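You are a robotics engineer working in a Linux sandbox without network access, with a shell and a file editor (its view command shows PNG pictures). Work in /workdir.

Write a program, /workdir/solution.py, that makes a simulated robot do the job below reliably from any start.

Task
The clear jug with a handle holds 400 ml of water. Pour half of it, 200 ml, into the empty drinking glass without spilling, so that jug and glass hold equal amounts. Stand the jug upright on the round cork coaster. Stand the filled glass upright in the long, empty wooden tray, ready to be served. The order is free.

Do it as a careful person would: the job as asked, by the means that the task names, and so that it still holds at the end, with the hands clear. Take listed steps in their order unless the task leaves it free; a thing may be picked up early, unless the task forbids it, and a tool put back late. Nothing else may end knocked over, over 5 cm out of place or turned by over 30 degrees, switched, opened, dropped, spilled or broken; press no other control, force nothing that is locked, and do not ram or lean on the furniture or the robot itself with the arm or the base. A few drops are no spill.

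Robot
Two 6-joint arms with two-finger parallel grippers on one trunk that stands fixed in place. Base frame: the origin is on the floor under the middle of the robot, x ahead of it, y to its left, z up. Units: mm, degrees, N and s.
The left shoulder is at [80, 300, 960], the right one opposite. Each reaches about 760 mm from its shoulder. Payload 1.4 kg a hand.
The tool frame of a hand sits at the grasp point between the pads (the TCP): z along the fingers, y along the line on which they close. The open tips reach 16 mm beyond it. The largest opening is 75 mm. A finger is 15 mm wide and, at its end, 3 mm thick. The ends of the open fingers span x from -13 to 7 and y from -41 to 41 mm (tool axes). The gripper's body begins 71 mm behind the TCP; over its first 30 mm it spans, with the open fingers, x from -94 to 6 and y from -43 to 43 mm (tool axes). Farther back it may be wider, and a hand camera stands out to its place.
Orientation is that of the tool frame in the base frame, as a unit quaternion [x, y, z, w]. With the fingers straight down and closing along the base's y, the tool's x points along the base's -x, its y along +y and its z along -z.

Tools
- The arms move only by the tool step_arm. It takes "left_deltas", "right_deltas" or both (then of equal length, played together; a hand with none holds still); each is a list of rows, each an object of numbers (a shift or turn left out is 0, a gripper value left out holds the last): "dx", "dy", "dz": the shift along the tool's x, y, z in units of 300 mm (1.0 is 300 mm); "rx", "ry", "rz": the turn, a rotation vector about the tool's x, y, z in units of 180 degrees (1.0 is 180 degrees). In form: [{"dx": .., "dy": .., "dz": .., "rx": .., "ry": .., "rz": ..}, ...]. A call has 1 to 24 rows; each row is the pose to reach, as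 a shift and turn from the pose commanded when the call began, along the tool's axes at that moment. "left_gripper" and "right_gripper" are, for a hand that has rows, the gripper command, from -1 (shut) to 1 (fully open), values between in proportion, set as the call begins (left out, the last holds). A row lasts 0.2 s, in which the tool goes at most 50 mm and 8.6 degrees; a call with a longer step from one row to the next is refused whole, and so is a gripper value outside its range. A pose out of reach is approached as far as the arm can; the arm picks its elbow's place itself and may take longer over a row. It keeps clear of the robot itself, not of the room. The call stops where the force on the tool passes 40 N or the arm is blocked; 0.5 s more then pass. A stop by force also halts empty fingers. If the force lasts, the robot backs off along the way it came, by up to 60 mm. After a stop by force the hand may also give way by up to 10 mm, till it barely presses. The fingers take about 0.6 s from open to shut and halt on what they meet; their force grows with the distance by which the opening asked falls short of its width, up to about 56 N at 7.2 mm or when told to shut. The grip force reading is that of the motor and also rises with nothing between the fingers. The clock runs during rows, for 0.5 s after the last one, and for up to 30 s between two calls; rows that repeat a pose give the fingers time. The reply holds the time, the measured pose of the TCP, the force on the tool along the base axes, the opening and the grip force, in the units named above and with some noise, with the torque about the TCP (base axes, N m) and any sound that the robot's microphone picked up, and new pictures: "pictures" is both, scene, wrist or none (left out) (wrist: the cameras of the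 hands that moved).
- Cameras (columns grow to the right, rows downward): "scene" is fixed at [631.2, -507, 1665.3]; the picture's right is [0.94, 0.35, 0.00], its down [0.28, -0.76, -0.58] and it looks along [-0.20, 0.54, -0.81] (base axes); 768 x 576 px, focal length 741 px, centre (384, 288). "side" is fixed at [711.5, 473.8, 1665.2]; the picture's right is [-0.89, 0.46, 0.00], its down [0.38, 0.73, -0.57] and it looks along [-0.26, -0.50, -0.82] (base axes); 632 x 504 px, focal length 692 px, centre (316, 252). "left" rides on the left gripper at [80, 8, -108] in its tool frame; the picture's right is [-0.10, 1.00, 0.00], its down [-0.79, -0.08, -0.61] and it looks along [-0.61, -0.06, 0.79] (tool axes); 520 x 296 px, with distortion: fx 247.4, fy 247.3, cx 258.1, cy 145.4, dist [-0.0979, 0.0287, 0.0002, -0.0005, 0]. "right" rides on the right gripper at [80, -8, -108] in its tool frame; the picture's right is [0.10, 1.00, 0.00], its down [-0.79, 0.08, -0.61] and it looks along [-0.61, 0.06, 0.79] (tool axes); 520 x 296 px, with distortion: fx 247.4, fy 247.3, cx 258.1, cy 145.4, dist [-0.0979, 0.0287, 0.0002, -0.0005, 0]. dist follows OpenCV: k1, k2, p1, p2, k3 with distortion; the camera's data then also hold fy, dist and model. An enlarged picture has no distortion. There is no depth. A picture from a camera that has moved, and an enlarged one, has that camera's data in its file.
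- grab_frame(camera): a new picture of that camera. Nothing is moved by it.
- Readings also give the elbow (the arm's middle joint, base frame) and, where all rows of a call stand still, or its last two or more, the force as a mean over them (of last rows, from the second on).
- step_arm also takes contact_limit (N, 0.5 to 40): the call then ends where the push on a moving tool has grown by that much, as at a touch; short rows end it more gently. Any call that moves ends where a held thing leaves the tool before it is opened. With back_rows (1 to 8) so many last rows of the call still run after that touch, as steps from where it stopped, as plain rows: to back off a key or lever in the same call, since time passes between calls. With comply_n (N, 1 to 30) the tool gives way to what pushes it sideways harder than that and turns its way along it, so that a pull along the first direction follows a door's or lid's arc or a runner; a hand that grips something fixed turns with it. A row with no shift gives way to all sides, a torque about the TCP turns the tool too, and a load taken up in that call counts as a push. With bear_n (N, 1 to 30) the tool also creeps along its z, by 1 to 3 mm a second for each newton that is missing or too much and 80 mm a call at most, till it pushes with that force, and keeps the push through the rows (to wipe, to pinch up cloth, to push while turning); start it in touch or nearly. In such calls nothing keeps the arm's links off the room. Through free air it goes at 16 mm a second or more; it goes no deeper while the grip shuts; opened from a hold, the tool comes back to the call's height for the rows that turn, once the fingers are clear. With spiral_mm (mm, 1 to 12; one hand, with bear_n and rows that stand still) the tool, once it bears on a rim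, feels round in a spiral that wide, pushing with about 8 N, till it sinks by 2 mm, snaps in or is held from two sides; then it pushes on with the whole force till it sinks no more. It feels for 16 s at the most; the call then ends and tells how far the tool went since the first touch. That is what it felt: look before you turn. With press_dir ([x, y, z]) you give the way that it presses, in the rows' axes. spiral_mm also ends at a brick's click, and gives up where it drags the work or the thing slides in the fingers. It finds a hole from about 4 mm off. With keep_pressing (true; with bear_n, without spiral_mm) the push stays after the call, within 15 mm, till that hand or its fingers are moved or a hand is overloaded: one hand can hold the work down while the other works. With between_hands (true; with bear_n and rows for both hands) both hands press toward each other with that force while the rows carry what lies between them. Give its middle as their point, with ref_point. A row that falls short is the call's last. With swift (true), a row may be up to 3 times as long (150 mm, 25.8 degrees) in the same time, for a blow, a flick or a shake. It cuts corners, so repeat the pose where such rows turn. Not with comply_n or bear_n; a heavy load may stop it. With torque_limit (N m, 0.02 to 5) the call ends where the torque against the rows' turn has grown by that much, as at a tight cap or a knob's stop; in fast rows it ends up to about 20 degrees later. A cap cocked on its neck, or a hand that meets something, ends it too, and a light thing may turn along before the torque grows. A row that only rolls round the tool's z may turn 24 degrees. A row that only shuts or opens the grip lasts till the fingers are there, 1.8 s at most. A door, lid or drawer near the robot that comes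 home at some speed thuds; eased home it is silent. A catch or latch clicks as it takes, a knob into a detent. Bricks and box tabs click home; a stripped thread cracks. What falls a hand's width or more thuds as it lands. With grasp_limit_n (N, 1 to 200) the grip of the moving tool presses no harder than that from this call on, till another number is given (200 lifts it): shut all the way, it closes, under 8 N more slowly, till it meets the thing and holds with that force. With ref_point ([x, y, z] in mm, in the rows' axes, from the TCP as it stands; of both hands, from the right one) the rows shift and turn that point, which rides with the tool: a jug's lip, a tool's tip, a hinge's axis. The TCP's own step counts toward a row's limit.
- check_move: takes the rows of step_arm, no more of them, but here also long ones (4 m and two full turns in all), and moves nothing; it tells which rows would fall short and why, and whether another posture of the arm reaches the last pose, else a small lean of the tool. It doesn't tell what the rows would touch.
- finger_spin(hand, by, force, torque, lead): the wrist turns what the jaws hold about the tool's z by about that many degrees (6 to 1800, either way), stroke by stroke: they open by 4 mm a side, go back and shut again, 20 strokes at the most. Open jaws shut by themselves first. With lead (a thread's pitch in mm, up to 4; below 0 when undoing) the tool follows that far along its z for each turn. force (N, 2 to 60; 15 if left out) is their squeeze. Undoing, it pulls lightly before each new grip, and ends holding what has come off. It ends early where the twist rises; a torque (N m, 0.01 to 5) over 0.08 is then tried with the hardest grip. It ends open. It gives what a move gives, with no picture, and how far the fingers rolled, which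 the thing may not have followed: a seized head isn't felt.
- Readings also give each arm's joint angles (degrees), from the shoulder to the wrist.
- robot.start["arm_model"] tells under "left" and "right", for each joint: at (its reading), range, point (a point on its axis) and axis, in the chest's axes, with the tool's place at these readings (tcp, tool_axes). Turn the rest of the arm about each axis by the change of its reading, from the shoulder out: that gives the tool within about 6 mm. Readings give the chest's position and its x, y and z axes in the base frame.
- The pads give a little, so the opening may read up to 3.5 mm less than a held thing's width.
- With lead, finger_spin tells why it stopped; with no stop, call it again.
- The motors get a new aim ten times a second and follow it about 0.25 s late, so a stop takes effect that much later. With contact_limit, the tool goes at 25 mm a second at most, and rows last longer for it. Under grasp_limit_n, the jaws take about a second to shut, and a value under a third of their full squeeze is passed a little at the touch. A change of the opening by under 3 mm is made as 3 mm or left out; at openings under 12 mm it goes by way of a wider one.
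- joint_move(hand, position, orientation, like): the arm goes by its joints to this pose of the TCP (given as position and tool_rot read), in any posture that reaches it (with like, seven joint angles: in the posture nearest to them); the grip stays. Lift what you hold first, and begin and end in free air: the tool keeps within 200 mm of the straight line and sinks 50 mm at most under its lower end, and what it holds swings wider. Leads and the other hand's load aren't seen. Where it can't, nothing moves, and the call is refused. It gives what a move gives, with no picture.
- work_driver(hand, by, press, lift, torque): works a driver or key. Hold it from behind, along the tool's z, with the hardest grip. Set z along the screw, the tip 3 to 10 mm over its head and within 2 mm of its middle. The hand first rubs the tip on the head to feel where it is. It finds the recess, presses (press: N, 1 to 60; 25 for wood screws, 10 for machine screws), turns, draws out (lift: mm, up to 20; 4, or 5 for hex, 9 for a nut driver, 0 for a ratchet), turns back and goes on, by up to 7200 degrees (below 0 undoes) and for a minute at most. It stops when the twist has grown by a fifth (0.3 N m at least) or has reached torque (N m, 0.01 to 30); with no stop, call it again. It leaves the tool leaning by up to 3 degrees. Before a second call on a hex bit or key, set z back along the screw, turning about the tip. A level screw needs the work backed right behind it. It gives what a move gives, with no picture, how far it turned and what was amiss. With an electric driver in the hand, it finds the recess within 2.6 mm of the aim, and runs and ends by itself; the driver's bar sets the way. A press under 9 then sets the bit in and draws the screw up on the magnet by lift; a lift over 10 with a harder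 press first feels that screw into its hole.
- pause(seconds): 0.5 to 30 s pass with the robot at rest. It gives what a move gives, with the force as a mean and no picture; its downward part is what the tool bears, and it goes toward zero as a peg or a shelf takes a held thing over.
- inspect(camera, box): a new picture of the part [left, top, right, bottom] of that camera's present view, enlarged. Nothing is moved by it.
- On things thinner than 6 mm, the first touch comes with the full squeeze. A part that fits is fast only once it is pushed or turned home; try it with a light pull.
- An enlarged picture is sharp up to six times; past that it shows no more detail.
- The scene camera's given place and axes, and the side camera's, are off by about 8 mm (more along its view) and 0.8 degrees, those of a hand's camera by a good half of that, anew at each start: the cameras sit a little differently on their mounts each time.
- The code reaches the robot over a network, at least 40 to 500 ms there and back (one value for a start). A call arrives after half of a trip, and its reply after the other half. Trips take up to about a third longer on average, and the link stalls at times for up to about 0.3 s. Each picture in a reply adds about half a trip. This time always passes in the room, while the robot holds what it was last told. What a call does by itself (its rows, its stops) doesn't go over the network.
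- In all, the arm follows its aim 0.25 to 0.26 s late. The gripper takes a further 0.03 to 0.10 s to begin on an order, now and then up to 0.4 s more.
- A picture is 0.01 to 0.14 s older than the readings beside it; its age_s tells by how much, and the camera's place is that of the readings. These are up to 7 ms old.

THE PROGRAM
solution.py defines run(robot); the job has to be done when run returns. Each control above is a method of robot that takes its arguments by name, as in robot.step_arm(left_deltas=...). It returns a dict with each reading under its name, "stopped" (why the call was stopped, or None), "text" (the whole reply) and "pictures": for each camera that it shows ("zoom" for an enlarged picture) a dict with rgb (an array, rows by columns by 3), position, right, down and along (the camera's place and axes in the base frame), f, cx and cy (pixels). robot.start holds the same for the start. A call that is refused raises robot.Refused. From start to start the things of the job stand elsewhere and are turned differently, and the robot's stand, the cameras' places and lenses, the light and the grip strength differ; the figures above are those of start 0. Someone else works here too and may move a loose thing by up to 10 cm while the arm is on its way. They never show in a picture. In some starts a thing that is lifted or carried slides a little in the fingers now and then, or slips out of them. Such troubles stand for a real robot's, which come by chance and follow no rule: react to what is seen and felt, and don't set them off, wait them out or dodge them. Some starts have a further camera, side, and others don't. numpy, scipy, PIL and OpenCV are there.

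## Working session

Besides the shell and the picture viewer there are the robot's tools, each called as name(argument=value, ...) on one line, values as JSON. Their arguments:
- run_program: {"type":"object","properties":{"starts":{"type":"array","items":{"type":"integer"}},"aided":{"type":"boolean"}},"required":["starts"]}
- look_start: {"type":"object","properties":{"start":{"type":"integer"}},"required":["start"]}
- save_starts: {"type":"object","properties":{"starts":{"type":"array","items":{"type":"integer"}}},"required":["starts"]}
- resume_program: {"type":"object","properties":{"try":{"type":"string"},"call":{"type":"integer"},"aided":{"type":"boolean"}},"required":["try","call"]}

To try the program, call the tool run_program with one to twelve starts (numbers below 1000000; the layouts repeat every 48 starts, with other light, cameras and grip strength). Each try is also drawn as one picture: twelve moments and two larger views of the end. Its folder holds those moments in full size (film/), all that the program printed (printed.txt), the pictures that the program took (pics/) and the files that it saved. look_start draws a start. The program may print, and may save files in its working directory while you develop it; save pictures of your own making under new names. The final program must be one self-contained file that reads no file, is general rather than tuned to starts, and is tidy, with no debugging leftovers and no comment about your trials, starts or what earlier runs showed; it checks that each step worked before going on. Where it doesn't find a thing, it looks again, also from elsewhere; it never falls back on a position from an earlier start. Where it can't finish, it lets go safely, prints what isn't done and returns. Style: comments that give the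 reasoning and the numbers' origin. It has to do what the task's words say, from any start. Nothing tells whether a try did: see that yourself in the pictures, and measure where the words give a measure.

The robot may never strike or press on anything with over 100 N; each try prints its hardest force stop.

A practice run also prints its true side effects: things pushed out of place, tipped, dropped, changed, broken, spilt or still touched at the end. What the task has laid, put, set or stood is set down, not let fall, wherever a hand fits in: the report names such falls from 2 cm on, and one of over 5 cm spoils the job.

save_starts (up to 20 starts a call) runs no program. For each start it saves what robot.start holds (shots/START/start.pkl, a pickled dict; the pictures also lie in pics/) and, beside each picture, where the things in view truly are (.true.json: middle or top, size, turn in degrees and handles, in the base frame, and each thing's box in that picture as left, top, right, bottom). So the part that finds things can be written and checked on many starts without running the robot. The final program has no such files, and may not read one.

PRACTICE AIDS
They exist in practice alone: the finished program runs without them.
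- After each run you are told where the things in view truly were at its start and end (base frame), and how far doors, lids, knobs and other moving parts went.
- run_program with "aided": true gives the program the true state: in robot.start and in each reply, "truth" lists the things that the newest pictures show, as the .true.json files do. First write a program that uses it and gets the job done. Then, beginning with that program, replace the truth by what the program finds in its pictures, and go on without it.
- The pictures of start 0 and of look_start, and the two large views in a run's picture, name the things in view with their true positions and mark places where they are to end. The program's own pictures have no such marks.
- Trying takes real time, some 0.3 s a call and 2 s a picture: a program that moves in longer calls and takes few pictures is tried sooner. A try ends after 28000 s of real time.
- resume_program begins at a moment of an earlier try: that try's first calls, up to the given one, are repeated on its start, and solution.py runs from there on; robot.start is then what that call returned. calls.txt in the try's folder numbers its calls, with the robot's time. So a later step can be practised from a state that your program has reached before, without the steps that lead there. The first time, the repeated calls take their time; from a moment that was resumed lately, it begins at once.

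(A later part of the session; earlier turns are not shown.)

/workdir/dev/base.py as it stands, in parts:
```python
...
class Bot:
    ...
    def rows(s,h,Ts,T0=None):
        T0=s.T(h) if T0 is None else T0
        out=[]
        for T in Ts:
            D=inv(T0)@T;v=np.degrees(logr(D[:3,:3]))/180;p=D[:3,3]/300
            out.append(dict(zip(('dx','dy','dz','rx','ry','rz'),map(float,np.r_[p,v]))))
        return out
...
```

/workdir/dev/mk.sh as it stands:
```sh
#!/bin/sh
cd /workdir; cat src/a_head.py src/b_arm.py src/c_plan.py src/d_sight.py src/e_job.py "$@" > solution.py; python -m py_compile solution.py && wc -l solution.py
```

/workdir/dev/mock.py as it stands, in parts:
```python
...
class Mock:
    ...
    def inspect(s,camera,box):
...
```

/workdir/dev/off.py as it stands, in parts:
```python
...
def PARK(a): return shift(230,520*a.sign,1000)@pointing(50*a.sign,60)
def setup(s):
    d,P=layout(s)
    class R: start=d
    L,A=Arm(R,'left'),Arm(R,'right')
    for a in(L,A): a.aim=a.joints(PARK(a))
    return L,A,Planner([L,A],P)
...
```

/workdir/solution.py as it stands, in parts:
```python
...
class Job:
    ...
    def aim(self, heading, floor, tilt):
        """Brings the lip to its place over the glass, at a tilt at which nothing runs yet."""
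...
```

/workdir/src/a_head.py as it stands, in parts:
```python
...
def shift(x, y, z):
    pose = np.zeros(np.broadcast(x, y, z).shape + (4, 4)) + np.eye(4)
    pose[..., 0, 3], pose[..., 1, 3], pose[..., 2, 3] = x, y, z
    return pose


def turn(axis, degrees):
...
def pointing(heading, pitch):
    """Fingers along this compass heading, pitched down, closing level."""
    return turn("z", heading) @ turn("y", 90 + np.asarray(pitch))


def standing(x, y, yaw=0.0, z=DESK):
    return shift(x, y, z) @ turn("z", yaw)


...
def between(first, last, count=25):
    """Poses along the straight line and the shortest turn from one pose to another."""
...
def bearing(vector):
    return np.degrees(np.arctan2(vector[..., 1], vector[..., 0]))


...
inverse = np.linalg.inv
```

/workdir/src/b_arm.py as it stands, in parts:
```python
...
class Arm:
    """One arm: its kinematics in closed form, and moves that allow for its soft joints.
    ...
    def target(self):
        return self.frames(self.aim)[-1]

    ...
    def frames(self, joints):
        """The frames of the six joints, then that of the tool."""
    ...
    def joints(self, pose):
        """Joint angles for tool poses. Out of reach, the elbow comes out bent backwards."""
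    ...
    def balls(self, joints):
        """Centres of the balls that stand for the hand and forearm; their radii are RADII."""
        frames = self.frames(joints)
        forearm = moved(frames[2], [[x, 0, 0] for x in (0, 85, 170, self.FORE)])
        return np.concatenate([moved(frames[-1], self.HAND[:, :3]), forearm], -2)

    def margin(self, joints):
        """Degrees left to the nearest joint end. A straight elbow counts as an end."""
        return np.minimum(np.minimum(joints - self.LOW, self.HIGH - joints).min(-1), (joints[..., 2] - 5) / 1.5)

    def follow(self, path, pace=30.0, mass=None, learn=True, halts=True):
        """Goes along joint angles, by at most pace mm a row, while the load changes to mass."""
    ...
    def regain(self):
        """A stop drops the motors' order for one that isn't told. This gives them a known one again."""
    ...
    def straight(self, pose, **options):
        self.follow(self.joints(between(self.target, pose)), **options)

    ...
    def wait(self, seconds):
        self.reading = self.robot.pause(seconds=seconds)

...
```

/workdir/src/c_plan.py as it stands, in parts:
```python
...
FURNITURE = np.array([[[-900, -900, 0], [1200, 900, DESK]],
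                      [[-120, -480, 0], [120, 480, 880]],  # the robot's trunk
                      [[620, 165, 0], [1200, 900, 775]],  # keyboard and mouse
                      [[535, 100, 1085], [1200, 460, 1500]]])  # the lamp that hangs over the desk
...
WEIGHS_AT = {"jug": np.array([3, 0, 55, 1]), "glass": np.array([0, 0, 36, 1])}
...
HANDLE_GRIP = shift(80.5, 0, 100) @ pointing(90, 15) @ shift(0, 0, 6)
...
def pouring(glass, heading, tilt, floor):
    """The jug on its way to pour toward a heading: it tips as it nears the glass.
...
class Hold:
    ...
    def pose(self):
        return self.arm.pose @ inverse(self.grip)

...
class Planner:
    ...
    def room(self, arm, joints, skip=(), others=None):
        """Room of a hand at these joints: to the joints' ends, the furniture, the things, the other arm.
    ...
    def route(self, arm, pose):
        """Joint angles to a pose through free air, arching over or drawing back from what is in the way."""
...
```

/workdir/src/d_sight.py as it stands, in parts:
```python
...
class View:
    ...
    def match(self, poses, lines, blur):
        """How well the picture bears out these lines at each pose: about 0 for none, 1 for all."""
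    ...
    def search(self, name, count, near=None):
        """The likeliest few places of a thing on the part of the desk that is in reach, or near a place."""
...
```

View /workdir/start0/pics/000_scene.png

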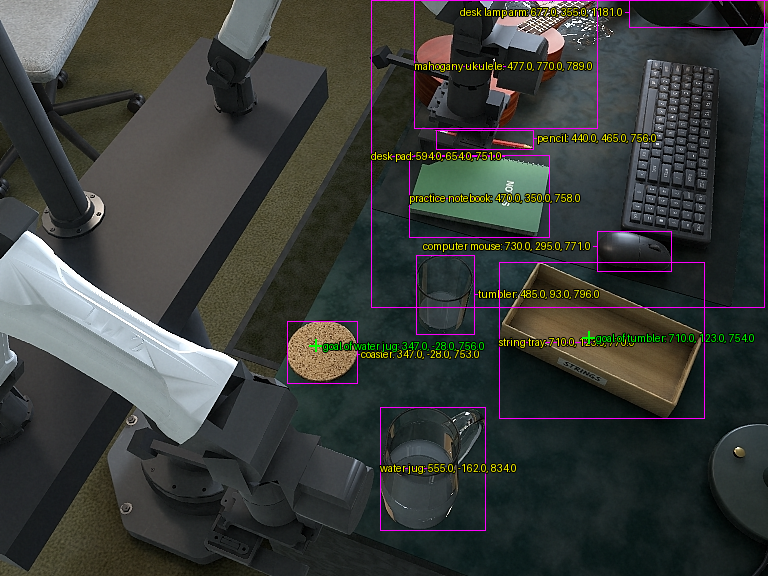

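View /workdir/start0/pics/000_side.png

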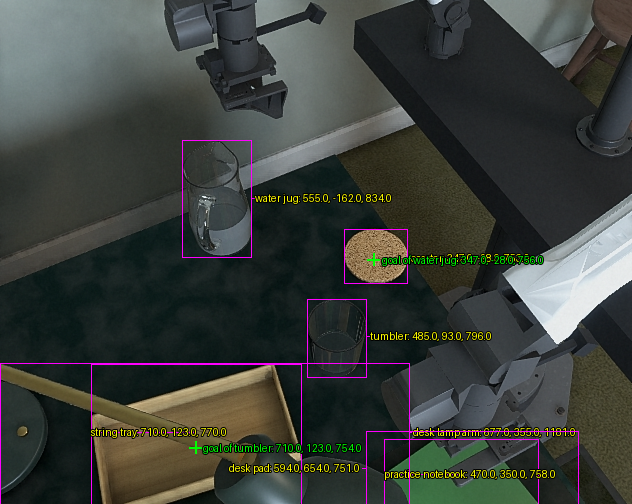

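```bash
cd /workdir; ls runs/025_start5 runs/025_start5/film; sed -n 245,255p runs/025_start5/calls.txt | cut -c1-300; cat dev/off.py
```

```text
runs/025_start5:
calls.txt
film
film.png
fits.pkl
log.txt
pics
printed.txt
solution.py

runs/025_start5/film:
00_0s.png
01_26s.png
02_42s.png
03_67s.png
04_89s.png
05_116s.png
06_138s.png
07_173s.png
08_207s.png
09_258s.png
10_304s.png
11_361s.png
245 347.4 s step_arm
246 348.8 s step_arm
247 350.3 s step_arm
248 352.4 s step_arm
249 353.9 s step_arm
250 358.1 s step_arm
251 359.2 s step_arm
252 359.4 s inspect
253 361.0 s inspect
import sys,pickle,json,time;sys.path.insert(0,'dev')
for f in('a_head','b_arm','c_plan'): exec(open(f'/workdir/src/{f}.py').read())
def layout(s):
    T={};d=pickle.load(open(f'/workdir/shots/{s}/start.pkl','rb'))
    for c in d['pictures']:
        for t in json.load(open(f'/workdir/shots/{s}/pics/000_{c}.true.json'))['things']:
            if 'centre' in t or t['name'] not in T: T[t['name']]=t
    P={}
    for k,n in(('jug','water jug'),('glass','tumbler'),('coaster','coaster'),('tray','string tray')):
        c=T[n].get('centre',T[n].get('top'));P[k]=standing(c[0],c[1],T[n]['yaw'] if k!='glass' else 0)
    P['jug']=P['jug']@shift(-17.5,0,0)
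    return d,P
def PARK(a): return shift(230,520*a.sign,1000)@pointing(50*a.sign,60)
def setup(s):
    d,P=layout(s)
    class R: start=d
    L,A=Arm(R,'left'),Arm(R,'right')
    for a in(L,A): a.aim=a.joints(PARK(a))
    return L,A,Planner([L,A],P)
np.set_printoptions(legacy='1.25')
def play(s,P2=None):
    L,A,pl=setup(s);P=pl.places;t=time.time();out=[];rs=[]
    if P2: P2(P)
    def go(arm,pose):
        r=pl.route(arm,pose);rs.append(int(pl.room(arm,r).min()));arm.aim=r[-1]
    def take(h):
        go(h.arm,pl.viewpoint(h.arm,h.name,bearing((P[h.name]@h.grip)[:3,2])));go(h.arm,h.outside(P[h.name]@h.grip));h.arm.aim=h.arm.joints(P[h.name]@h.grip)
    def deliver(h,start,liking=None):
        sc,room,end,way=pl.landing(h,start,*pl.goals(h),liking);P[h.name]=end;o=h.outside(end@h.grip)
        h.arm.aim=h.arm.joints(shift(0,0,90)@o@turn('y',15) if h.by_handle else shift(0,0,15)@o);go(h.arm,PARK(h.arm))
        return 'r%d lift%d sw%d'%(room,way[-1][2,3]-750,wrapped(heading_of(end)-heading_of(start)))
    try:
        for k in range(3):
            H=Hold(A,'jug',0.72,HANDLE_GRIP,P['jug'],True);h=pl.standing_room(H,P['jug']);out.append('h%d'%h)
            if h>0.8*GOOD: break
            lk=pl.handle_liking(H);hd=pl.pinch('jug',0.72,[A],lk);take(hd);out.append('[p%d %s]'%(np.degrees(np.arcsin(-hd.grip[2,2])).round(),deliver(hd,P['jug'],lk)))
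        take(H);A.aim=A.joints(shift(0,0,30)@P['jug']@H.grip);hd,fl=pl.pour(H);R=pouring(P['glass'],hd,READY,fl);A.aim=A.joints(R@H.grip);del P['jug']
        out.append('pour %d %d r%d'%(hd,fl-750,pl.loaded(H,pouring(P['glass'],hd,np.array([40,50,62,72,84]),fl)).min()))
        go(L,pl.watch(L,H,hd,fl));go(L,PARK(L));H.mass=.52;out.append('back '+deliver(H,R))
        g=pl.pinch('glass',.42,[L,A]);take(g);out.append('serve %s p%d %s'%(g.arm.side[0],np.degrees(np.arcsin(-g.grip[2,2])).round(),deliver(g,P['glass'])))
        out.append(str((inverse(P['tray'])@P['glass'])[:2,3].round().astype(int)))
    except Trouble as e: out.append('TROUBLE '+str(e))
    return ' '.join(out)+' routes %s t%.0f'%(sorted(rs)[:3],time.time()-t)
if __name__=='__main__':
  for s in range(36): print(s,play(s))
```

```bash
cd /workdir/dev; cat > /tmp/t1.py <<'E'
import sys;sys.path.insert(0,'/workdir/dev')
from off import *
np.set_printoptions(precision=0,suppress=True,linewidth=200)
L,A,pl=setup(5);P=pl.places
P['glass']=standing(657,58,0,754);P['jug']=standing(292,-143,0,756)
L.aim=np.array([-30,26,28,40,26,-16.])
r=pl.route(L,PARK(L))
for q in r[::3]:
    b=L.balls(q)
    d=lambda box:(np.linalg.norm(b-b.clip(*np.array(box)),axis=-1)-Arm.RADII).min()
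    print(q,L.frames(q)[-1][:3,3],'trunk %.0f ped %.0f'%(d([[-120,-480,0],[120,480,880]]),d([[10,250,880],[110,350,1010]])),pl.room(L,q).round())
d=pickle.load(open('/workdir/shots/0/start.pkl','rb'))
def ray(cam,u,v,z):
    p=d['pictures'][cam];w=np.array(p['along'])+np.array(p['right'])*(u-p['cx'])/p['f']+np.array(p['down'])*(v-p['cy'])/p['f'];o=np.array(p['position']);return o+w*(z-o[2])/w[2]
for z in(880,893): print(z,'mast',ray('scene',73,213,z),ray('side',608,135,z),'ped',ray('scene',235,105,z),ray('side',446,50,z),'corners',ray('scene',327,68,z),ray('scene',207,38,z),ray('side',355,22,z))
print(d['text'][:1500])
E
python /tmp/t1.py
```

```text
[-30.  26.  28.  40.  26. -16.] [655.  28. 882.] trunk 203 ped 149 15.0
[-30.  40.  50.  42.  24. -15.] [590.  66. 871.] trunk 230 ped 144 19.0
[-28.  53.  73.  44.  22. -13.] [509. 120. 858.] trunk 228 ped 145 33.0
[-26.  64.  90.  45.  20. -12.] [439. 170. 853.] trunk 169 ped 149 56.0
[-23.  70.  95.  47.  18. -10.] [416. 199. 864.] trunk 154 ped 153 55.0
[-18.  76. 101.  49.  16.  -9.] [391. 231. 872.] trunk 139 ped 135 53.0
[-13.  82. 107.  51.  14.  -8.] [363. 263. 877.] trunk 123 ped 109 51.0
[ -7.  88. 112.  53.  12.  -6.] [333. 295. 880.] trunk 106 ped 82 49.0
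[ -0.  94. 118.  54.  10.  -5.] [299. 323. 880.] trunk 90 ped 53 43.0
[  8. 100. 123.  56.   8.  -4.] [262. 346. 878.] trunk 75 ped 21 38.0
[ 17. 106. 129.  58.   5.  -2.] [223. 363. 873.] trunk 66 ped -11 32.0
[ 26. 110. 129.  60.   3.  -1.] [210. 384. 882.] trunk 65 ped -20 32.0
[ 37. 109. 118.  62.   1.   1.] [235. 438. 929.] trunk 97 ped 6 40.0
[ 49. 107. 106.  63.  -1.   2.] [236. 499. 981.] trunk 131 ped 47 38.0
880 mast [-18. -12. 880.] [-44.   8. 880.] ped [ 91. 270. 880.] [  69. -278.  880.] corners [192. 405. 880.] [-32. 407. 880.] [ 171. -416.  880.]
893 mast [ -8. -20. 893.] [-31.  15. 893.] ped [100. 257. 893.] [  79. -265.  893.] corners [199. 390. 893.] [-21. 392. 893.] [ 179. -401.  893.]
clock: 0.0
left_position: [397.9, 302.8, 885.5]
left_tool_rot: [0.0, 1.0, 0.004, 0.002]
left_wrist_force: [-0.8, -0.9, 0.1]
left_ft_torque: [0.02, -0.02, -0.04]
left_opening: 74.9
left_gripper_force: 0.0
left_joint angles: [-0.3, 26.7, 0.0, 93.1, 59.9, 90.4, -0.3]
left_elbow: [198.9, 301.1, 1196.0]
right_position: [396.3, -303.0, 884.7]
right_tool_rot: [0.001, 1.0, -0.004, -0.001]
right_wrist_force: [0.0, -0.3, 0.4]
right_ft_torque: [-0.02, -0.01, -0.02]
right_opening: 74.9
right_gripper_force: 0.1
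right_joint angles: [-0.3, 26.7, 0.0, 93.4, 60.0, 90.4, -0.2]
right_elbow: [199.0, -301.1, 1195.9]
chest position: [0.0, -0.1, 959.9]
chest axes: [[1.0, 0.0, 0.0], [0.0, 1.0, 0.0], [0.0, 0.0, 1.0]]
```

```bash
cd /workdir; cat > dev/exp_body.py <<'E'

def run(robot):
    import pickle
    a=Arm(robot,'right');rnd=np.random.default_rng(1);out=[]
    while len(out)<110:
        R=pointing(rnd.uniform(-60,110),rnd.choice([15,35,50,70,90]))
        if len(out)%2:
            p0=np.array([rnd.uniform(380,460),rnd.uniform(-450,50),rnd.uniform(800,980)]);p1=p0-[260,0,0]
        else:
            p0=np.array([rnd.uniform(150,300),rnd.uniform(-200,100),1020]);p1=p0-[0,0,230]
        A,B=shift(*p0)@R,shift(*p1)@R
        if a.margin(a.joints(np.vstack([between(a.pose,A),between(A,B)[:17]]))).min()<1: continue
        st=inverse(a.pose)@np.array([A,B]);rows=np.c_[st[:,:3,3]/300,Rotation.from_matrix(st[:,:3,:3]).as_rotvec()/np.pi]
        r=robot.check_move(right_deltas=[dict(zip(("dx","dy","dz","rx","ry","rz"),x)) for x in rows.tolist()])
        out.append((A,B,r['text']))
    pickle.dump(out,open('body.pkl','wb'))
E
cat src/a_head.py src/b_arm.py dev/exp_body.py > solution.py
```

```text
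(no output)
```

run_program(starts=[0], aided=true)

```text
start 0: the program ran to its end; ended at 14 s after 110 calls; force stops 0; side effects: none; picture: runs/026_start0/film.png
truly, at the start (base frame, mm): water jug middle [555.0, -162.0, 834.0], turned 56.0 degrees; tumbler middle [485.0, 93.0, 796.0], turned -140.0 degrees; coaster top [347.0, -28.0, 756.0], turned -84.0 degrees; string tray top [710.0, 123.0, 754.0], turned -10.0 degrees; practice notebook middle [470.0, 350.0, 758.0], turned -84.0 degrees; pencil middle [440.0, 465.0, 756.0], turned 7.0 degrees; coaster middle [347.0, -28.0, 753.0], turned -84.0 degrees; computer mouse middle [730.0, 295.0, 771.0], turned -80.0 degrees; string tray middle [710.0, 123.0, 770.0], turned -10.0 degrees; mahogany ukulele middle [477.0, 770.0, 789.0], turned -26.0 degrees; desk lamp arm middle [677.0, 355.0, 1181.0], turned to 0.1 degrees (shut -25.0, open 30.0); desk pad middle [594.0, 654.0, 751.0], turned -90.0 degrees
truly, at the end (base frame, mm): water jug middle [555.0, -162.0, 834.0], turned 56.0 degrees; tumbler middle [485.0, 93.0, 796.0], turned -140.0 degrees; coaster top [347.0, -28.0, 756.0], turned -84.0 degrees; string tray top [710.0, 123.0, 754.0], turned -10.0 degrees; practice notebook middle [470.0, 350.0, 758.0], turned -84.0 degrees; pencil middle [440.0, 465.0, 756.0], turned 7.0 degrees; coaster middle [347.0, -28.0, 753.0], turned -84.0 degrees; computer mouse middle [730.0, 295.0, 771.0], turned -80.0 degrees; string tray middle [710.0, 123.0, 770.0], turned -10.0 degrees; mahogany ukulele middle [477.0, 770.0, 789.0], turned -26.0 degrees; desk lamp arm middle [677.0, 355.0, 1181.0], turned to 0.1 degrees (shut -25.0, open 30.0); desk pad middle [594.0, 654.0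, 751.0], turned -90.0 degrees
truly, parts that move: desk lamp arm turns from -25 (shut) to 30 (open) degrees: 0.1 at the start, 0.1 to 0.1 on the way, 0.1 at the end
```

```bash
cd /workdir/dev; cat > /tmp/t1.py <<'E'
import sys,re;sys.path.insert(0,'/workdir/dev')
from off import *
np.set_printoptions(precision=0,suppress=True,linewidth=200)
L,A,pl=setup(0)
out=pickle.load(open('/workdir/runs/026_start0/body.pkl','rb'))
for o in out[:4]: print(o[0][:3,3],o[1][:3,3],[l for l in o[2].split('\n') if not re.match(r'(left|right|chest)[_ ]\w+( angles)?:|clock',l)])
E
python /tmp/t1.py
```

```text
[ 172.   85. 1020.] [172.  85. 790.] ["right hand would fall short: row 2 (row 2: the arm would meet the robot's body; short by 85.0 mm and 0.0 degrees; no clear posture reaches the last pose from here)"]
[414. -36. 874.] [154. -36. 874.] ["right hand would fall short: row 2 (row 2: the arm would meet the robot's body; short by 23.0 mm and 0.0 degrees; no clear posture reaches the last pose from here)"]
[ 263.  -39. 1020.] [263. -39. 790.] ["right hand would fall short: row 2 (row 2: the arm would meet the robot's body; short by 137.0 mm and 0.0 degrees; no clear posture reaches the last pose from here; it does with the tool turned by [-4.0, 10.0, 10.0] degrees about the base axes)"]
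[ 396. -319.  935.] [ 136. -319.  935.] ["right hand would fall short: row 2 (row 2: the arm would meet the robot's body; short by 91.0 mm and 0.0 degrees; no clear posture reaches the last pose from here)"]
```

```bash
cd /workdir/dev; cat > /tmp/t1.py <<'E'
import sys,re;sys.path.insert(0,'/workdir/dev')
from off import *
np.set_printoptions(precision=0,suppress=True,linewidth=200)
L,A,pl=setup(0)
out=pickle.load(open('/workdir/runs/026_start0/body.pkl','rb'))
S=[];F=[]
for a,b,t in out:
    m=re.search(r"row 2: the arm would meet the robot's body; short by ([\d.]+) mm and 0.0",t)
    if 'row 1' in t: continue
    if m:
        w=(a-b)[:3,3];S.append(shift(*w/np.linalg.norm(w)*float(m[1]))@b)
    elif 'short' not in t: F.append(b)
S=np.array(S);F=np.array(F);print(len(S),len(F))
def d(P,box):
    b=A.balls(A.joints(P));return (np.linalg.norm(b-b.clip(*np.array(box)),axis=-1)-Arm.RADII).min(-1)
B=[[[-70,-445,0],[185,445,865]],[[10,-350,860],[110,-250,1010]],[[-90,-45,860],[0,45,1500]]]
D=np.stack([d(S,b) for b in B],1)
for k in range(3): print(k,np.sort(D[D.argmin(1)==k,k]))
print('free',np.sort(np.stack([d(F,b) for b in B],1).min(1)))
for i in np.argsort(-D.min(1))[:14]: print(S[i,:3,3],bearing(S[i,:3,2]).round(),np.degrees(np.arcsin(-S[i,2,2])).round(),D[i],A.joints(S[i]))
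E
python /tmp/t1.py
```

```text
64 41
0 [-27. -26. -26. -25. -25. -25. -24. -24. -23. -23. -22. -21. -21. -21. -21. -21. -21. -21. -20. -20. -19. -18. -16. -14. -14. -14. -14. -14. -14. -14. -14. -13. -10. -10.  -9.  -9.  -9.  -9.  -8.
  -8.  -8.  -7.  -6.  -6.  -5.  -5.  -5.  -5.  -2.   4.   4.  11.  18.]
1 [-23. -20. -19. -18. -16. -14. -11. -11.  -8.  -4.  27.]
2 []
free [-27. -22. -22. -22. -22. -22. -19. -16. -11. -11.  -8.  -8.  -2.   0.   3.   3.   8.   9.  11.  11.  14.  15.  15.  16.  16.  17.  18.  21.  28.  31.  31.  32.  38.  40.  40.  41.  45.  45.  49.
  50.  56.]
[ 165. -230.  914.] -33.0 90.0 [ 31.  27. 139.] [ 18. 117. 126.  81.  -0.  50.]
[ 177. -266.  901.] -46.0 90.0 [ 18.  21. 169.] [  1. 117. 129.  78.  -0.  47.]
[ 147. -203.  894.] -27.0 90.0 [ 11.  15. 111.] [ 31. 116. 130.  76.  -0.  58.]
[ 194. -264.  886.] -55.0 70.0 [  4.  25. 145.] [ 21. 122. 134.  73. -19.  76.]
[ 188. -170.  900.] 6.0 35.0 [  4.  22. 110.] [ 82. 129. 144.  57. -53.  67.]
[ 227. -220.  811.] -53.0 70.0 [ -2.  62. 146.] [ 30.  97. 138.  47. -20.  83.]
[ 213. -371.  836.] -24.0 90.0 [  4.  -4. 215.] [-25.  93. 128.  54.   0.  -1.]
[170. -84. 877.] 68.0 70.0 [ -5.  28. 116.] [ 63. 101. 124.  46.   2.  -5.]
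[196. -46. 877.] 60.0 70.0 [ -5.  75. 133.] [ 62.  90. 115.  45.  -1.   1.]
[ 155. -144.  878.] 30.0 90.0 [ -5.  36. 136.] [ 53.  96. 120.  66.  -0.  23.]
[156.  50. 875.] 25.0 50.0 [ -5. 151.  -0.] [ 85.  79. 107.  39. -34.  53.]
[ 227. -142.  806.] -44.0 70.0 [ -6.  97. 113.] [ 47.  84. 127.  48. -20.  92.]
[ 214. -192.  821.] -33.0 70.0 [ -6.  60. 111.] [ 40. 100. 138.  46. -19.  71.]
[172.  85. 875.] 27.0 70.0 [ -7. 152.  36.] [ 75.  65.  83.  58. -15.  47.]
```

```bash
cd /workdir; python - <<'E'
import re
p='src/c_plan.py';s=open(p).read()
s=s.replace("""                      [[-120, -480, 0], [120, 480, 880]],  # the robot's trunk
""","""                      [[-70, -445, 0], [172, 445, 858]],  # the robot's trunk, its mast and its shoulders
                      [[-90, -45, 0], [0, 45, 1700]],
                      [[10, -350, 0], [110, -250, 1070]],
                      [[10, 250, 0], [110, 350, 1070]],
""")
open(p,'w').write(s)
E
cd dev; sed -i 's/B=\[.*/B=FURNITURE[1:4]/' /tmp/t1.py; python /tmp/t1.py | head -8; time python off.py
```

```text
64 41
0 [-18. -18. -18. -18. -17. -17. -16. -16. -15. -14. -14. -14. -14. -14. -14. -14. -11.  -9.  -8.  -7.  -5.  -5.  -5.  -4.  -3.  -3.  -2.  -2.  -2.  -1.  -1.  -0.  -0.  -0.   0.   0.   1.   2.   2.
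   2.   3.   4.   6.   7.  11.]
1 [-0.]
2 [-48. -48. -41. -27. -27. -27. -19. -16. -16. -15. -14. -11. -11.  -4.   8.  15.  20.  27.]
free [-27. -27. -19. -15. -15. -15. -15. -14. -11.  -4.  -3.  -2.   0.   1.   2.   2.   3.   7.  10.  11.  13.  14.  15.  16.  16.  22.  24.  26.  28.  29.  30.  40.  41.  44.  45.  49.  51.  54.  58.
  62.  63.]
[ 165. -230.  914.] -33.0 90.0 [ 38. 139.  27.] [ 18. 117. 126.  81.  -0.  50.]
0 h-428 [p52 r33 lift26 sw-80] h23 pour 90 42 r18 back r23 lift42 sw70 serve l p23 r15 lift62 sw50 [-48   0] routes [8, 9, 18] t5
1 h9 [p60 r30 lift26 sw40] h23 pour 102 42 r17 back r23 lift42 sw70 serve l p35 r21 lift62 sw30 [-12   0] routes [8, 14, 16] t4
2 h-530 [p52 r28 lift26 sw-60] h23 pour 93 42 r19 back r16 lift42 sw60 serve l p26 r14 lift62 sw40 [12  0] routes [8, 11, 18] t5
3 h-131 [p45 r26 lift26 sw170] h22 pour 75 42 r18 back r20 lift42 sw80 serve r p26 r11 lift62 sw30 [60  0] routes [3, 3, 8] t5
4 h-716 [p45 r30 lift26 sw-80] h23 pour 81 42 r17 back r23 lift42 sw70 serve r p30 r14 lift62 sw-90 [48  0] routes [8, 13, 14] t3
5 h-420 [p45 r30 lift26 sw150] h-44 [p45 r27 lift26 sw40] h18 pour 93 42 r19 back r12 lift42 sw70 serve l p35 r22 lift62 sw40 [-36   0] routes [8, 13, 15] t7
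6 h-454 [p52 r30 lift26 sw-120] h23 pour 87 42 r19 back r22 lift42 sw60 serve r p35 r15 lift62 sw-20 [0 0] routes [8, 17, 18] t4
7 h-509 [p45 r15 lift26 sw160] h20 pour 105 42 r19 back r18 lift42 sw50 serve l p42 r22 lift62 sw20 [48  0] routes [7, 8, 15] t4
8 h-161 [p52 r24 lift26 sw140] h23 pour 102 42 r19 back r23 lift42 sw30 serve l p42 r22 lift62 sw10 [24  0] routes [8, 16, 17] t4
9 h12 pour 111 42 r20 back r13 lift42 sw40 serve r p30 r17 lift62 sw-70 [0 0] routes [8, 19, 19] t3
10 h-516 [p45 r30 lift26 sw-110] h23 pour 99 42 r18 back r23 lift42 sw40 serve l p20 r8 lift62 sw59 [-12   0] routes [3, 8, 14] t4
11 h-109 [p60 r30 lift26 sw-60] h22 pour 87 42 r17 back r19 lift42 sw50 serve r p26 r12 lift62 sw30 [72  0] routes [8, 14, 18] t4
12 h-58 [p52 r24 lift26 sw-30] h18 pour 186 42 r8 back r15 lift42 sw-50 serve r p35 r17 lift62 sw10 [-24   0] routes [8, 17, 18] t4
13 h-462 [p45 r24 lift26 sw110] h17 pour 90 42 r18 back r23 lift42 sw-20 serve l p23 r11 lift62 sw40 [-60   0] routes [8, 8, 14] t3
14 h-7 [p60 r28 lift26 sw30] h23 pour 84 42 r14 back r23 lift42 sw50 serve r p30 r13 lift62 sw10 [0 0] routes [8, 14, 18] t4
15 h-27 [p52 r17 lift26 sw-10] h23 pour 99 42 r19 back r23 lift42 sw-30 serve l p30 r22 lift62 sw20 [24  0] routes [8, 14, 15] t3
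16 h-531 [p52 r26 lift26 sw-60] h18 pour 90 42 r14 back r18 lift42 sw70 serve l p26 r12 lift62 sw20 [-36   0] routes [8, 9, 18] t5
17 h-495 [p52 r18 lift26 sw-110] h19 pour 90 42 r19 back r23 lift42 sw50 serve l p26 r20 lift62 sw30 [-24   0] routes [8, 10, 13] t3
18 h0 [p60 r30 lift26 sw70] h23 pour 87 42 r18 back r17 lift42 sw80 serve r p42 r15 lift62 sw30 [0 0] routes [8, 15, 18] t4
19 h17 pour 105 42 r20 back r23 lift42 sw40 serve l p30 r16 lift62 sw-30 [36  0] routes [8, 11, 20] t2
20 h0 [p52 r26 lift26 sw40] h23 pour 111 42 r20 back r19 lift42 sw30 serve l p42 r20 lift62 sw70 [0 0] routes [8, 16, 18] t3
21 h16 pour 87 42 r18 back r22 lift42 sw70 serve l p30 r15 lift62 sw20 [0 0] routes [8, 11, 28] t2
22 h-390 [p40 r20 lift26 sw150] h16 pour 105 42 r20 back r20 lift42 sw40 serve l p26 r16 lift62 sw90 [24  0] routes [8, 10, 11] t3
23 h-49 [p52 r24 lift26 sw110] h23 pour 102 42 r11 back r17 lift42 sw30 serve l p35 r20 lift62 sw30 [0 0] routes [8, 14, 17] t4
24 h-31 [p52 r22 lift26 sw130] h17 pour 96 42 r14 back r12 lift42 sw50 serve l p42 r21 lift62 sw0 [-24   0] routes [8, 14, 16] t5
25 h-481 [p60 r17 lift26 sw-130] h20 pour 81 42 r17 back r23 lift42 sw60 serve r p26 r11 lift62 sw-70 [-12  12] routes [8, 10, 12] t4
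26 h-429 [p45 r20 lift26 sw-150] h16 pour 96 42 r19 back r17 lift42 sw50 serve r p30 r12 lift62 sw-20 [0 0] routes [8, 12, 13] t5
27 h-52 [p45 r29 lift26 sw150] h23 pour 96 42 r19 back r13 lift42 sw70 serve l p42 r19 lift62 sw0 [0 0] routes [8, 16, 19] t5
28 h-55 [p60 r26 lift26 sw130] h21 pour 75 42 r17 back r20 lift42 sw70 serve l p20 r10 lift62 sw50 [-60   0] routes [3, 3, 8] t4
29 h-108 [p45 r29 lift26 sw150] h18 pour 93 42 r17 back r18 lift42 sw70 serve l p26 r19 lift62 sw50 [48  0] routes [8, 9, 19] t5
30 h17 pour 90 68 r18 back r19 lift42 sw70 serve r p42 r22 lift62 sw-10 [0 0] routes [8, 28, 28] t3
31 h5 [p45 r26 lift26 sw30] h19 pour 78 42 r18 back r15 lift42 sw60 serve r p35 r17 lift62 sw10 [0 0] routes [8, 14, 14] t5
32 h15 pour 99 42 r20 back r11 lift42 sw60 serve l p42 r20 lift62 sw40 [36  0] routes [8, 12, 19] t2
33 h11 pour 96 42 r18 back r23 lift42 sw60 serve l p30 r12 lift62 sw20 [0 0] routes [8, 11, 26] t2
34 h-559 [p45 r15 lift26 sw-30] h21 pour 87 42 r20 back r21 lift42 sw60 serve l p35 r21 lift62 sw40 [-36   0] routes [8, 13, 15] t4
35 h-4 [p45 r27 lift26 sw20] h23 pour 102 42 r18 back r23 lift42 sw30 serve l p42 r20 lift62 sw-10 [0 0] routes [8, 16, 18] t3
real	2m21.950s
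user	2m15.782s
sys	0m3.911s
```

```bash
cd /workdir; grep -E "TAKE|took|DELIVER|WITHDRAW|FILL|landing|sight foot|water" runs/025_start5/log.txt | cut -c1-120
```

```text
 15  25.7   water jug 69.2:0.71 (382 ml) 65.2:0.27 (358 ml) [0]
 17  25.7 TAKE jug right pitch 52
 30  47.5 took 6.5
 30  47.5 DELIVER
 35  47.5   landing room 28 [ 305. -155.  756.] lift 26.0
 40  56.5   sight foot [ 312. -171.  766.] tilt 4
 44  63.4   sight foot [ 306. -149.  778.] tilt 2
 48  67.4   sight foot [ 315. -145.  778.] tilt 2
 52  71.2   sight foot [ 307. -150.  779.] tilt 1
 55  77.6 WITHDRAW
 65  97.9   water jug 71.2:0.82 (393 ml) 61.0:0.38 (333 ml) [0]
 67  97.9 TAKE jug right pitch 45
 80 121.1 took 4.2
 80 121.1 DELIVER
 82 121.1   landing room 25 [ 302. -155.  756.] lift 26.0
 86 127.7   sight foot [ 296. -147.  769.] tilt 3
 89 133.7   sight foot [ 300. -152.  776.] tilt 2
 90 137.8 WITHDRAW
100 155.0   water jug 69.8:1.06 (385 ml) 62.0:0.38 (339 ml) [0]
102 155.0 TAKE jug right handle
122 186.4 took 15.0
123 186.4   sight foot [ 301. -151.  778.] tilt 5
133 201.0 FILL
139 210.3   water glass 56.5:0.08 (173 ml) 14.0:0.08 (14 ml) [56]
141 212.8   water glass 14.0:0.09 (14 ml) 56.8:0.08 (174 ml) [59]
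143 214.7   water glass 14.0:0.10 (14 ml) 56.8:0.08 (174 ml) [61]
145 216.6   water glass 14.0:0.10 (14 ml) 56.5:0.07 (173 ml) [63]
147 218.2   water glass 14.0:0.09 (14 ml) 56.8:0.06 (174 ml) [64]
149 219.8   water glass 14.2:0.44 (15 ml) 56.8:0.09 (174 ml) [66]
151 221.5   water glass 19.0:0.60 (32 ml) 23.0:0.10 (46 ml) [66]
153 223.1   water glass 23.0:0.57 (46 ml) 27.0:0.09 (60 ml) [67]
155 224.7   water glass 25.8:0.62 (56 ml) 21.8:0.10 (41 ml) [68]
157 226.4   water glass 30.2:0.43 (72 ml) 56.8:0.10 (174 ml) [69]
159 228.1   water glass 35.0:0.52 (90 ml) 39.0:0.19 (105 ml) [70]
161 229.9   water glass 38.8:0.71 (104 ml) 42.8:0.12 (119 ml) [70]
163 231.5   water glass 41.0:0.55 (112 ml) 56.5:0.09 (173 ml) [71]
165 233.2   water glass 44.5:0.50 (126 ml) 56.5:0.10 (173 ml) [72]
167 234.8   water glass 48.5:0.37 (141 ml) 56.5:0.12 (173 ml) [73]
169 236.4   water glass 51.8:0.41 (154 ml) 56.5:0.11 (173 ml) [73]
171 238.1   water glass 53.5:0.47 (161 ml) 57.5:0.06 (177 ml) [74]
173 239.7   water glass 54.5:0.53 (165 ml) 45.2:0.06 (129 ml) [74]
175 241.4   water glass 57.8:0.56 (178 ml) 45.0:0.11 (128 ml) [75]
177 242.9   water glass 59.0:0.52 (183 ml) 15.5:0.12 (19 ml) [75]
179 244.5   water glass 60.2:0.28 (188 ml) 56.2:0.11 (172 ml) [75]
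181 246.2   water glass 61.8:0.51 (194 ml) 56.2:0.11 (172 ml) [76]
184 251.5   water glass 62.5:0.59 (197 ml) 19.5:0.11 (33 ml) [42]
187 259.2 DELIVER
190 259.2   landing room 13 [ 303. -152.  756.] lift 42.0
193 267.0   sight foot [ 311. -163.  792.] tilt 6
197 271.4   sight foot [ 309. -154.  777.] tilt 3
200 275.3   sight foot [ 298. -167.  771.] tilt 2
203 279.1   sight foot [ 301. -156.  773.] tilt 1
206 284.8 WITHDRAW
216 304.4 TAKE glass left pitch 30
228 324.9 took 6.8
228 324.9 DELIVER
229 324.9   landing room 20 [660.  60. 754.] lift 62.0
233 329.3   sight foot [664.  50. 808.] tilt 6
237 334.5   sight foot [662.  65. 815.] tilt 1
240 338.1   sight foot [659.  54. 803.] tilt 1
244 341.5   sight foot [657.  62. 808.] tilt 0
245 347.4 WITHDRAW
```

```bash
cd /workdir; cat > dev/exp_dump.py <<'E'

def run(robot):
    np.set_printoptions(precision=1,suppress=True,linewidth=200)
    L,R=Arm(robot,'left'),Arm(robot,'right')
    if L.opening<30:
        a=L;J=standing(660,60,0,808);a.mass=0.42;name='glass'
    else:
        a=R;name='jug';a.mass=0.52;J=a.pose@inverse(HANDLE_GRIP)
    a.load_at=(inverse(a.pose)@J@WEIGHS_AT[name])[:3]
    print('before',a.pose[:3,3],a.joints(a.pose),a.reading['clock'])
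    a.regain()
    print('after',a.pose[:3,3],a.joints(a.pose),a.order,a.reading['clock'],a.reading['text'][:200],a.reading['stopped'])
    if name=='glass':
        a.straight(shift(-120,60,70)@a.target,halts=False);print(a.pose[:3,3],a.target[:3,3])
        q=a.aim.copy();q[5]=116
        a.follow(np.linspace(a.aim,q,30),pace=12,mass=0.22,learn=False)
    else:
        a.straight(shift(0,0,70)@a.target,halts=False);print(a.pose[:3,3],a.target[:3,3])
        q=a.aim.copy();q[5]=116
        t=a.frames(q)[-1]@inverse(HANDLE_GRIP)
        if t[2,0]<0: q[5]=-116
        a.follow(np.linspace(a.aim,q,30),pace=12,mass=0.32,learn=False)
    a.wait(10);print(a.joints(a.pose),[t for t in robot.inspect(camera='scene',box=[0,0,768,576])['truth'] if t['name'] in('tumbler','water jug')])
E
cat src/a_head.py src/b_arm.py src/c_plan.py dev/exp_dump.py > solution.py
```

```text
(no output)
```

resume_program(try="025_start5", call=231, aided=true)

```text
start 5: the program ran to its end; ended at 361 s after 8 calls; force stops 0; side effects: tumbler tipped; spilled 141 ml or g; tumbler is still touched; something was spilt; picture: runs/027_start5/film.png
truly, at the start (base frame, mm): water jug middle [567.0, -125.0, 834.0], turned 143.0 degrees; tumbler middle [437.0, 26.0, 796.0], turned 142.0 degrees; coaster top [300.0, -153.0, 756.0], turned -99.0 degrees; string tray top [678.0, 58.0, 754.0], turned -5.0 degrees; practice notebook middle [420.0, 350.0, 758.0], turned -84.0 degrees; pencil middle [390.0, 465.0, 756.0], turned 7.0 degrees; coaster middle [300.0, -153.0, 753.0], turned -99.0 degrees; computer mouse middle [680.0, 295.0, 771.0], turned -80.0 degrees; desk lamp arm middle [627.0, 355.0, 1181.0], turned to 0.1 degrees (shut -25.0, open 30.0); mahogany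 ukulele middle [427.0, 770.0, 789.0], turned -26.0 degrees; string tray middle [678.0, 58.0, 770.0], turned -5.0 degrees; desk pad middle [544.0, 654.0, 751.0], turned -90.0 degrees; keyboard middle [705.0, 565.0, 765.0], turned -86.0 degrees
truly, at the end (base frame, mm): water jug middle [310.0, -154.0, 840.0], turned -18.0 degrees; tumbler middle [616.0, 112.0, 1055.0], turned 139.0 degrees; coaster top [301.0, -153.0, 756.0], turned -99.0 degrees; string tray top [678.0, 58.0, 754.0], turned -5.0 degrees; string tray middle [678.0, 58.0, 770.0], turned -5.0 degrees; desk lamp arm middle [627.0, 355.0, 1181.0], turned to 0.1 degrees (shut -25.0, open 30.0); computer mouse middle [680.0, 295.0, 771.0], turned -80.0 degrees; practice notebook middle [420.0, 350.0, 758.0], turned -84.0 degrees; desk lamp button middle [860.0, 10.0, 773.0], slid to -0.0 (shut 0.0, open 3.0); desk lamp middle [910.0, -10.0, 940.0], turned -90.0 degrees
truly, parts that move: desk lamp arm turns from -25 (shut) to 30 (open) degrees: 0.1 at the start, 0.1 to 0.1 on the way, 0.1 at the end; mahogany ukulele g string slides from 0 (shut) to 3 (open) mm: 0 at the start, 0 to 0 on the way, 0 at the end; mahogany ukulele c string slides from 0 (shut) to 3 (open) mm: 0 at the start, 0 to 0 on the way, 0 at the end; mahogany ukulele e string slides from 0 (shut) to 3 (open) mm: 0 at the start, 0 to 0 on the way, 0 at the end; mahogany ukulele a string slides from 0 (shut) to 3 (open) mm: 0 at the start, 0 to 0 on the way, 0 at the end; desk lamp button slides from 0 (shut) to 3 (open) mm: -0 at the start, -0 to -0 on the way, -0 at the end
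before [656.   19.8 894. ] [-30.   32.4  41.2  26.6  23.9 -17.3] 329.5
after [653.9  20.3 892.5] [-30.1  32.5  41.2  27.3  23.9 -17.4] [-30.   34.2  40.   23.2  25.2 -16.5] 331.8 clock: 331.8
left_position: [653.9, 20.3, 892.5]
left_tool_rot: [0.003, 0.877, -0.009, 0.48]
left_wrist_force: [-7.4, 4.7, -5.2]
left_ft_torque: [-0.15, -0.02, -0.02]
left_opening: 6.0
left_gripper_fo None
[537.3  80.5 957.8] [536.1  79.8 964.2]
[-31.3  68.5  85.6  19.5  24.9 115.2] [{'name': 'water jug', 'centre': [310.0, -154.0, 840.0], 'size': [140.0, 95.0, 168.0], 'yaw': -18.0, 'tilt': 0, 'foot_top_z': [756.0, 924.0], 'handles': [[371.0, -174.0, 863.0]]}, {'name': 'tumbler', 'centre': [616.0, 112.0, 1055.0], 'size': [80.0, 78.0, 92.0], 'yaw': 139.0, 'tilt': 98, 'foot_top_z': [994.0, 1117.0]}]
```

resume_program(try="025_start5", call=196, aided=true)

```text
start 5: the program ran to its end; ended at 299 s after 8 calls; force stops 0; side effects: water jug tipped; spilled 127 ml or g; water jug is still touched; something was spilt; picture: runs/028_start5/film.png
truly, at the start (base frame, mm): water jug middle [567.0, -125.0, 834.0], turned 143.0 degrees; tumbler middle [437.0, 26.0, 796.0], turned 142.0 degrees; coaster top [300.0, -153.0, 756.0], turned -99.0 degrees; string tray top [678.0, 58.0, 754.0], turned -5.0 degrees; practice notebook middle [420.0, 350.0, 758.0], turned -84.0 degrees; pencil middle [390.0, 465.0, 756.0], turned 7.0 degrees; coaster middle [300.0, -153.0, 753.0], turned -99.0 degrees; computer mouse middle [680.0, 295.0, 771.0], turned -80.0 degrees; desk lamp arm middle [627.0, 355.0, 1181.0], turned to 0.1 degrees (shut -25.0, open 30.0); mahogany ukulele middle [427.0, 770.0, 789.0], turned -26.0 degrees; string tray middle [678.0, 58.0, 770.0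], turned -5.0 degrees; desk pad middle [544.0, 654.0, 751.0], turned -90.0 degrees; keyboard middle [705.0, 565.0, 765.0], turned -86.0 degrees
truly, at the end (base frame, mm): water jug middle [422.0, -204.0, 914.0], turned 43.0 degrees; tumbler middle [437.0, 26.0, 796.0], turned 142.0 degrees; coaster top [301.0, -153.0, 756.0], turned -99.0 degrees; string tray top [678.0, 58.0, 754.0], turned -5.0 degrees; coaster middle [301.0, -153.0, 753.0], turned -99.0 degrees; pencil middle [390.0, 465.0, 756.0], turned 7.0 degrees; mahogany ukulele middle [427.0, 770.0, 789.0], turned -26.0 degrees; practice notebook middle [420.0, 350.0, 758.0], turned -84.0 degrees; mahogany ukulele g string middle [416.0, 784.0, 818.0], slid to 0.0 (shut 0.0, open 3.0); mahogany ukulele c string middle [426.0, 779.0, 818.0], slid to 0.0 (shut 0.0, open 3.0); mahogany ukulele e string middle [436.0, 774.0, 818.0], slid to 0.0 (shut 0.0, open 3.0); mahogany ukulele a string middle [446.0, 769.0, 818.0], slid to 0.0 (shut 0.0, open 3.0); string tray middle [678.0, 58.0, 770.0], turned -5.0 degrees; desk pad middle [544.0, 654.0, 751.0], turned -90.0 degrees; felt pick middle [301.0, 871.0, 754.0], turned -90.0 degrees
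truly, parts that move: desk lamp arm turns from -25 (shut) to 30 (open) degrees: 0.1 at the start, 0.1 to 0.1 on the way, 0.1 at the end; mahogany ukulele g string slides from 0 (shut) to 3 (open) mm: 0 at the start, 0 to 0 on the way, 0 at the end; mahogany ukulele c string slides from 0 (shut) to 3 (open) mm: 0 at the start, 0 to 0 on the way, 0 at the end; mahogany ukulele e string slides from 0 (shut) to 3 (open) mm: 0 at the start, 0 to 0 on the way, 0 at the end; mahogany ukulele a string slides from 0 (shut) to 3 (open) mm: 0 at the start, 0 to 0 on the way, 0 at the end; desk lamp button slides from 0 (shut) to 3 (open) mm: -0 at the start, -0 to -0 on the way, -0 at the end
before [ 377.9 -178.3  865.7] [ -5.3  72.4 137.  -28.7  71.2 -29.6] 271.6
after [ 377.8 -178.1  865.3] [ -5.2  72.5 137.  -28.4  71.1 -29.7] [ -5.3  73.2 136.5 -28.9  74.3 -27.4] 273.9 clock: 273.9
left_position: [233.4, 519.6, 999.2]
left_tool_rot: [-0.397, 0.882, 0.103, 0.232]
left_wrist_force: [1.9, 1.0, 2.0]
left_ft_torque: [-0.03, 0.05, -0.03]
left_opening: 75.0
left_gripper_fo None
[ 373.3 -177.1  928. ] [ 377.8 -178.3  935.6]
[  -5.5   89.7  131.8   -3.4   70.2 -115. ] [{'name': 'water jug', 'centre': [422.0, -204.0, 914.0], 'size': [140.0, 95.0, 168.0], 'yaw': 43.0, 'tilt': 85, 'foot_top_z': [829.0, 998.0], 'handles': [[409.0, -190.0, 979.0]]}, {'name': 'tumbler', 'centre': [437.0, 26.0, 796.0], 'size': [80.0, 78.0, 92.0], 'yaw': 142.0, 'tilt': 0, 'foot_top_z': [750.0, 842.0]}]
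```

```bash
cd /workdir; cat > dev/exp_dump.py <<'E'

def run(robot):
    np.set_printoptions(precision=1,suppress=True,linewidth=200)
    L,R=Arm(robot,'left'),Arm(robot,'right')
    if L.opening<30:
        a=L;J=standing(660,60,0,808);a.mass=0.42;name='glass'
    else:
        a=R;name='jug';a.mass=0.52;J=a.pose@inverse(HANDLE_GRIP)
    a.load_at=(inverse(a.pose)@J@WEIGHS_AT[name])[:3]
    a.regain()
    if name=='glass':
        a.straight(shift(-100,-20,70)@a.target,halts=False)
        a.straight(shift(470,-20,960)@pointing(-38,20),halts=False)
        q=a.aim.copy();q[5]=116
        a.follow(np.linspace(a.aim,q,30),pace=6,mass=0.22,learn=False)
        a.wait(5)
        a.straight(a.target@turn('y',25),halts=False)
    else:
        a.straight(shift(0,0,70)@a.target,halts=False)
        G=standing(480,-130,0,760)
        a.straight(pouring(G,93,40,830)@HANDLE_GRIP,halts=False)
        a.follow(a.joints(pouring(G,93,np.linspace(40,125,30),830)@HANDLE_GRIP),pace=6,mass=0.32,learn=False)
    a.wait(10);print(a.joints(a.pose),[t for t in robot.inspect(camera='scene',box=[0,0,768,576])['truth'] if t['name'] in('tumbler','water jug')])
E
cat src/a_head.py src/b_arm.py src/c_plan.py dev/exp_dump.py > solution.py
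```

```text
(no output)
```

resume_program(try="025_start5", call=231, aided=true)

```text
start 5: the program ran to its end; ended at 383 s after 13 calls; force stops 0; side effects: tumbler tipped; spilled 188 ml or g; tumbler is still touched; something was spilt; picture: runs/029_start5/film.png
truly, at the start (base frame, mm): water jug middle [567.0, -125.0, 834.0], turned 143.0 degrees; tumbler middle [437.0, 26.0, 796.0], turned 142.0 degrees; coaster top [300.0, -153.0, 756.0], turned -99.0 degrees; string tray top [678.0, 58.0, 754.0], turned -5.0 degrees; practice notebook middle [420.0, 350.0, 758.0], turned -84.0 degrees; pencil middle [390.0, 465.0, 756.0], turned 7.0 degrees; coaster middle [300.0, -153.0, 753.0], turned -99.0 degrees; computer mouse middle [680.0, 295.0, 771.0], turned -80.0 degrees; desk lamp arm middle [627.0, 355.0, 1181.0], turned to 0.1 degrees (shut -25.0, open 30.0); mahogany ukulele middle [427.0, 770.0, 789.0], turned -26.0 degrees; string tray middle [678.0, 58.0, 770.0], turned -5.0 degrees; desk pad middle [544.0, 654.0, 751.0], turned -90.0 degrees; keyboard middle [705.0, 565.0, 765.0], turned -86.0 degrees
truly, at the end (base frame, mm): water jug middle [310.0, -154.0, 840.0], turned -18.0 degrees; tumbler middle [546.0, 8.0, 1075.0], turned 130.0 degrees; string tray top [678.0, 58.0, 754.0], turned -5.0 degrees; string tray middle [678.0, 58.0, 770.0], turned -5.0 degrees; coaster middle [301.0, -153.0, 753.0], turned -99.0 degrees; desk lamp arm middle [627.0, 355.0, 1181.0], turned to 0.1 degrees (shut -25.0, open 30.0); computer mouse middle [680.0, 295.0, 771.0], turned -80.0 degrees; desk lamp button middle [860.0, 10.0, 773.0], slid to -0.0 (shut 0.0, open 3.0); practice notebook middle [420.0, 350.0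, 758.0], turned -84.0 degrees
truly, parts that move: desk lamp arm turns from -25 (shut) to 30 (open) degrees: 0.1 at the start, 0.1 to 0.1 on the way, 0.1 at the end; desk lamp button slides from 0 (shut) to 3 (open) mm: -0 at the start, -0 to -0 on the way, -0 at the end
[-45.9  64.5 104.8 -31.6  29.9 116. ] [{'name': 'water jug', 'centre': [310.0, -154.0, 840.0], 'size': [140.0, 95.0, 168.0], 'yaw': -18.0, 'tilt': 0, 'foot_top_z': [756.0, 924.0], 'handles': [[371.0, -174.0, 863.0]]}, {'name': 'tumbler', 'centre': [546.0, 8.0, 1075.0], 'size': [80.0, 78.0, 92.0], 'yaw': 130.0, 'tilt': 107, 'foot_top_z': [1011.0, 1138.0]}]
```

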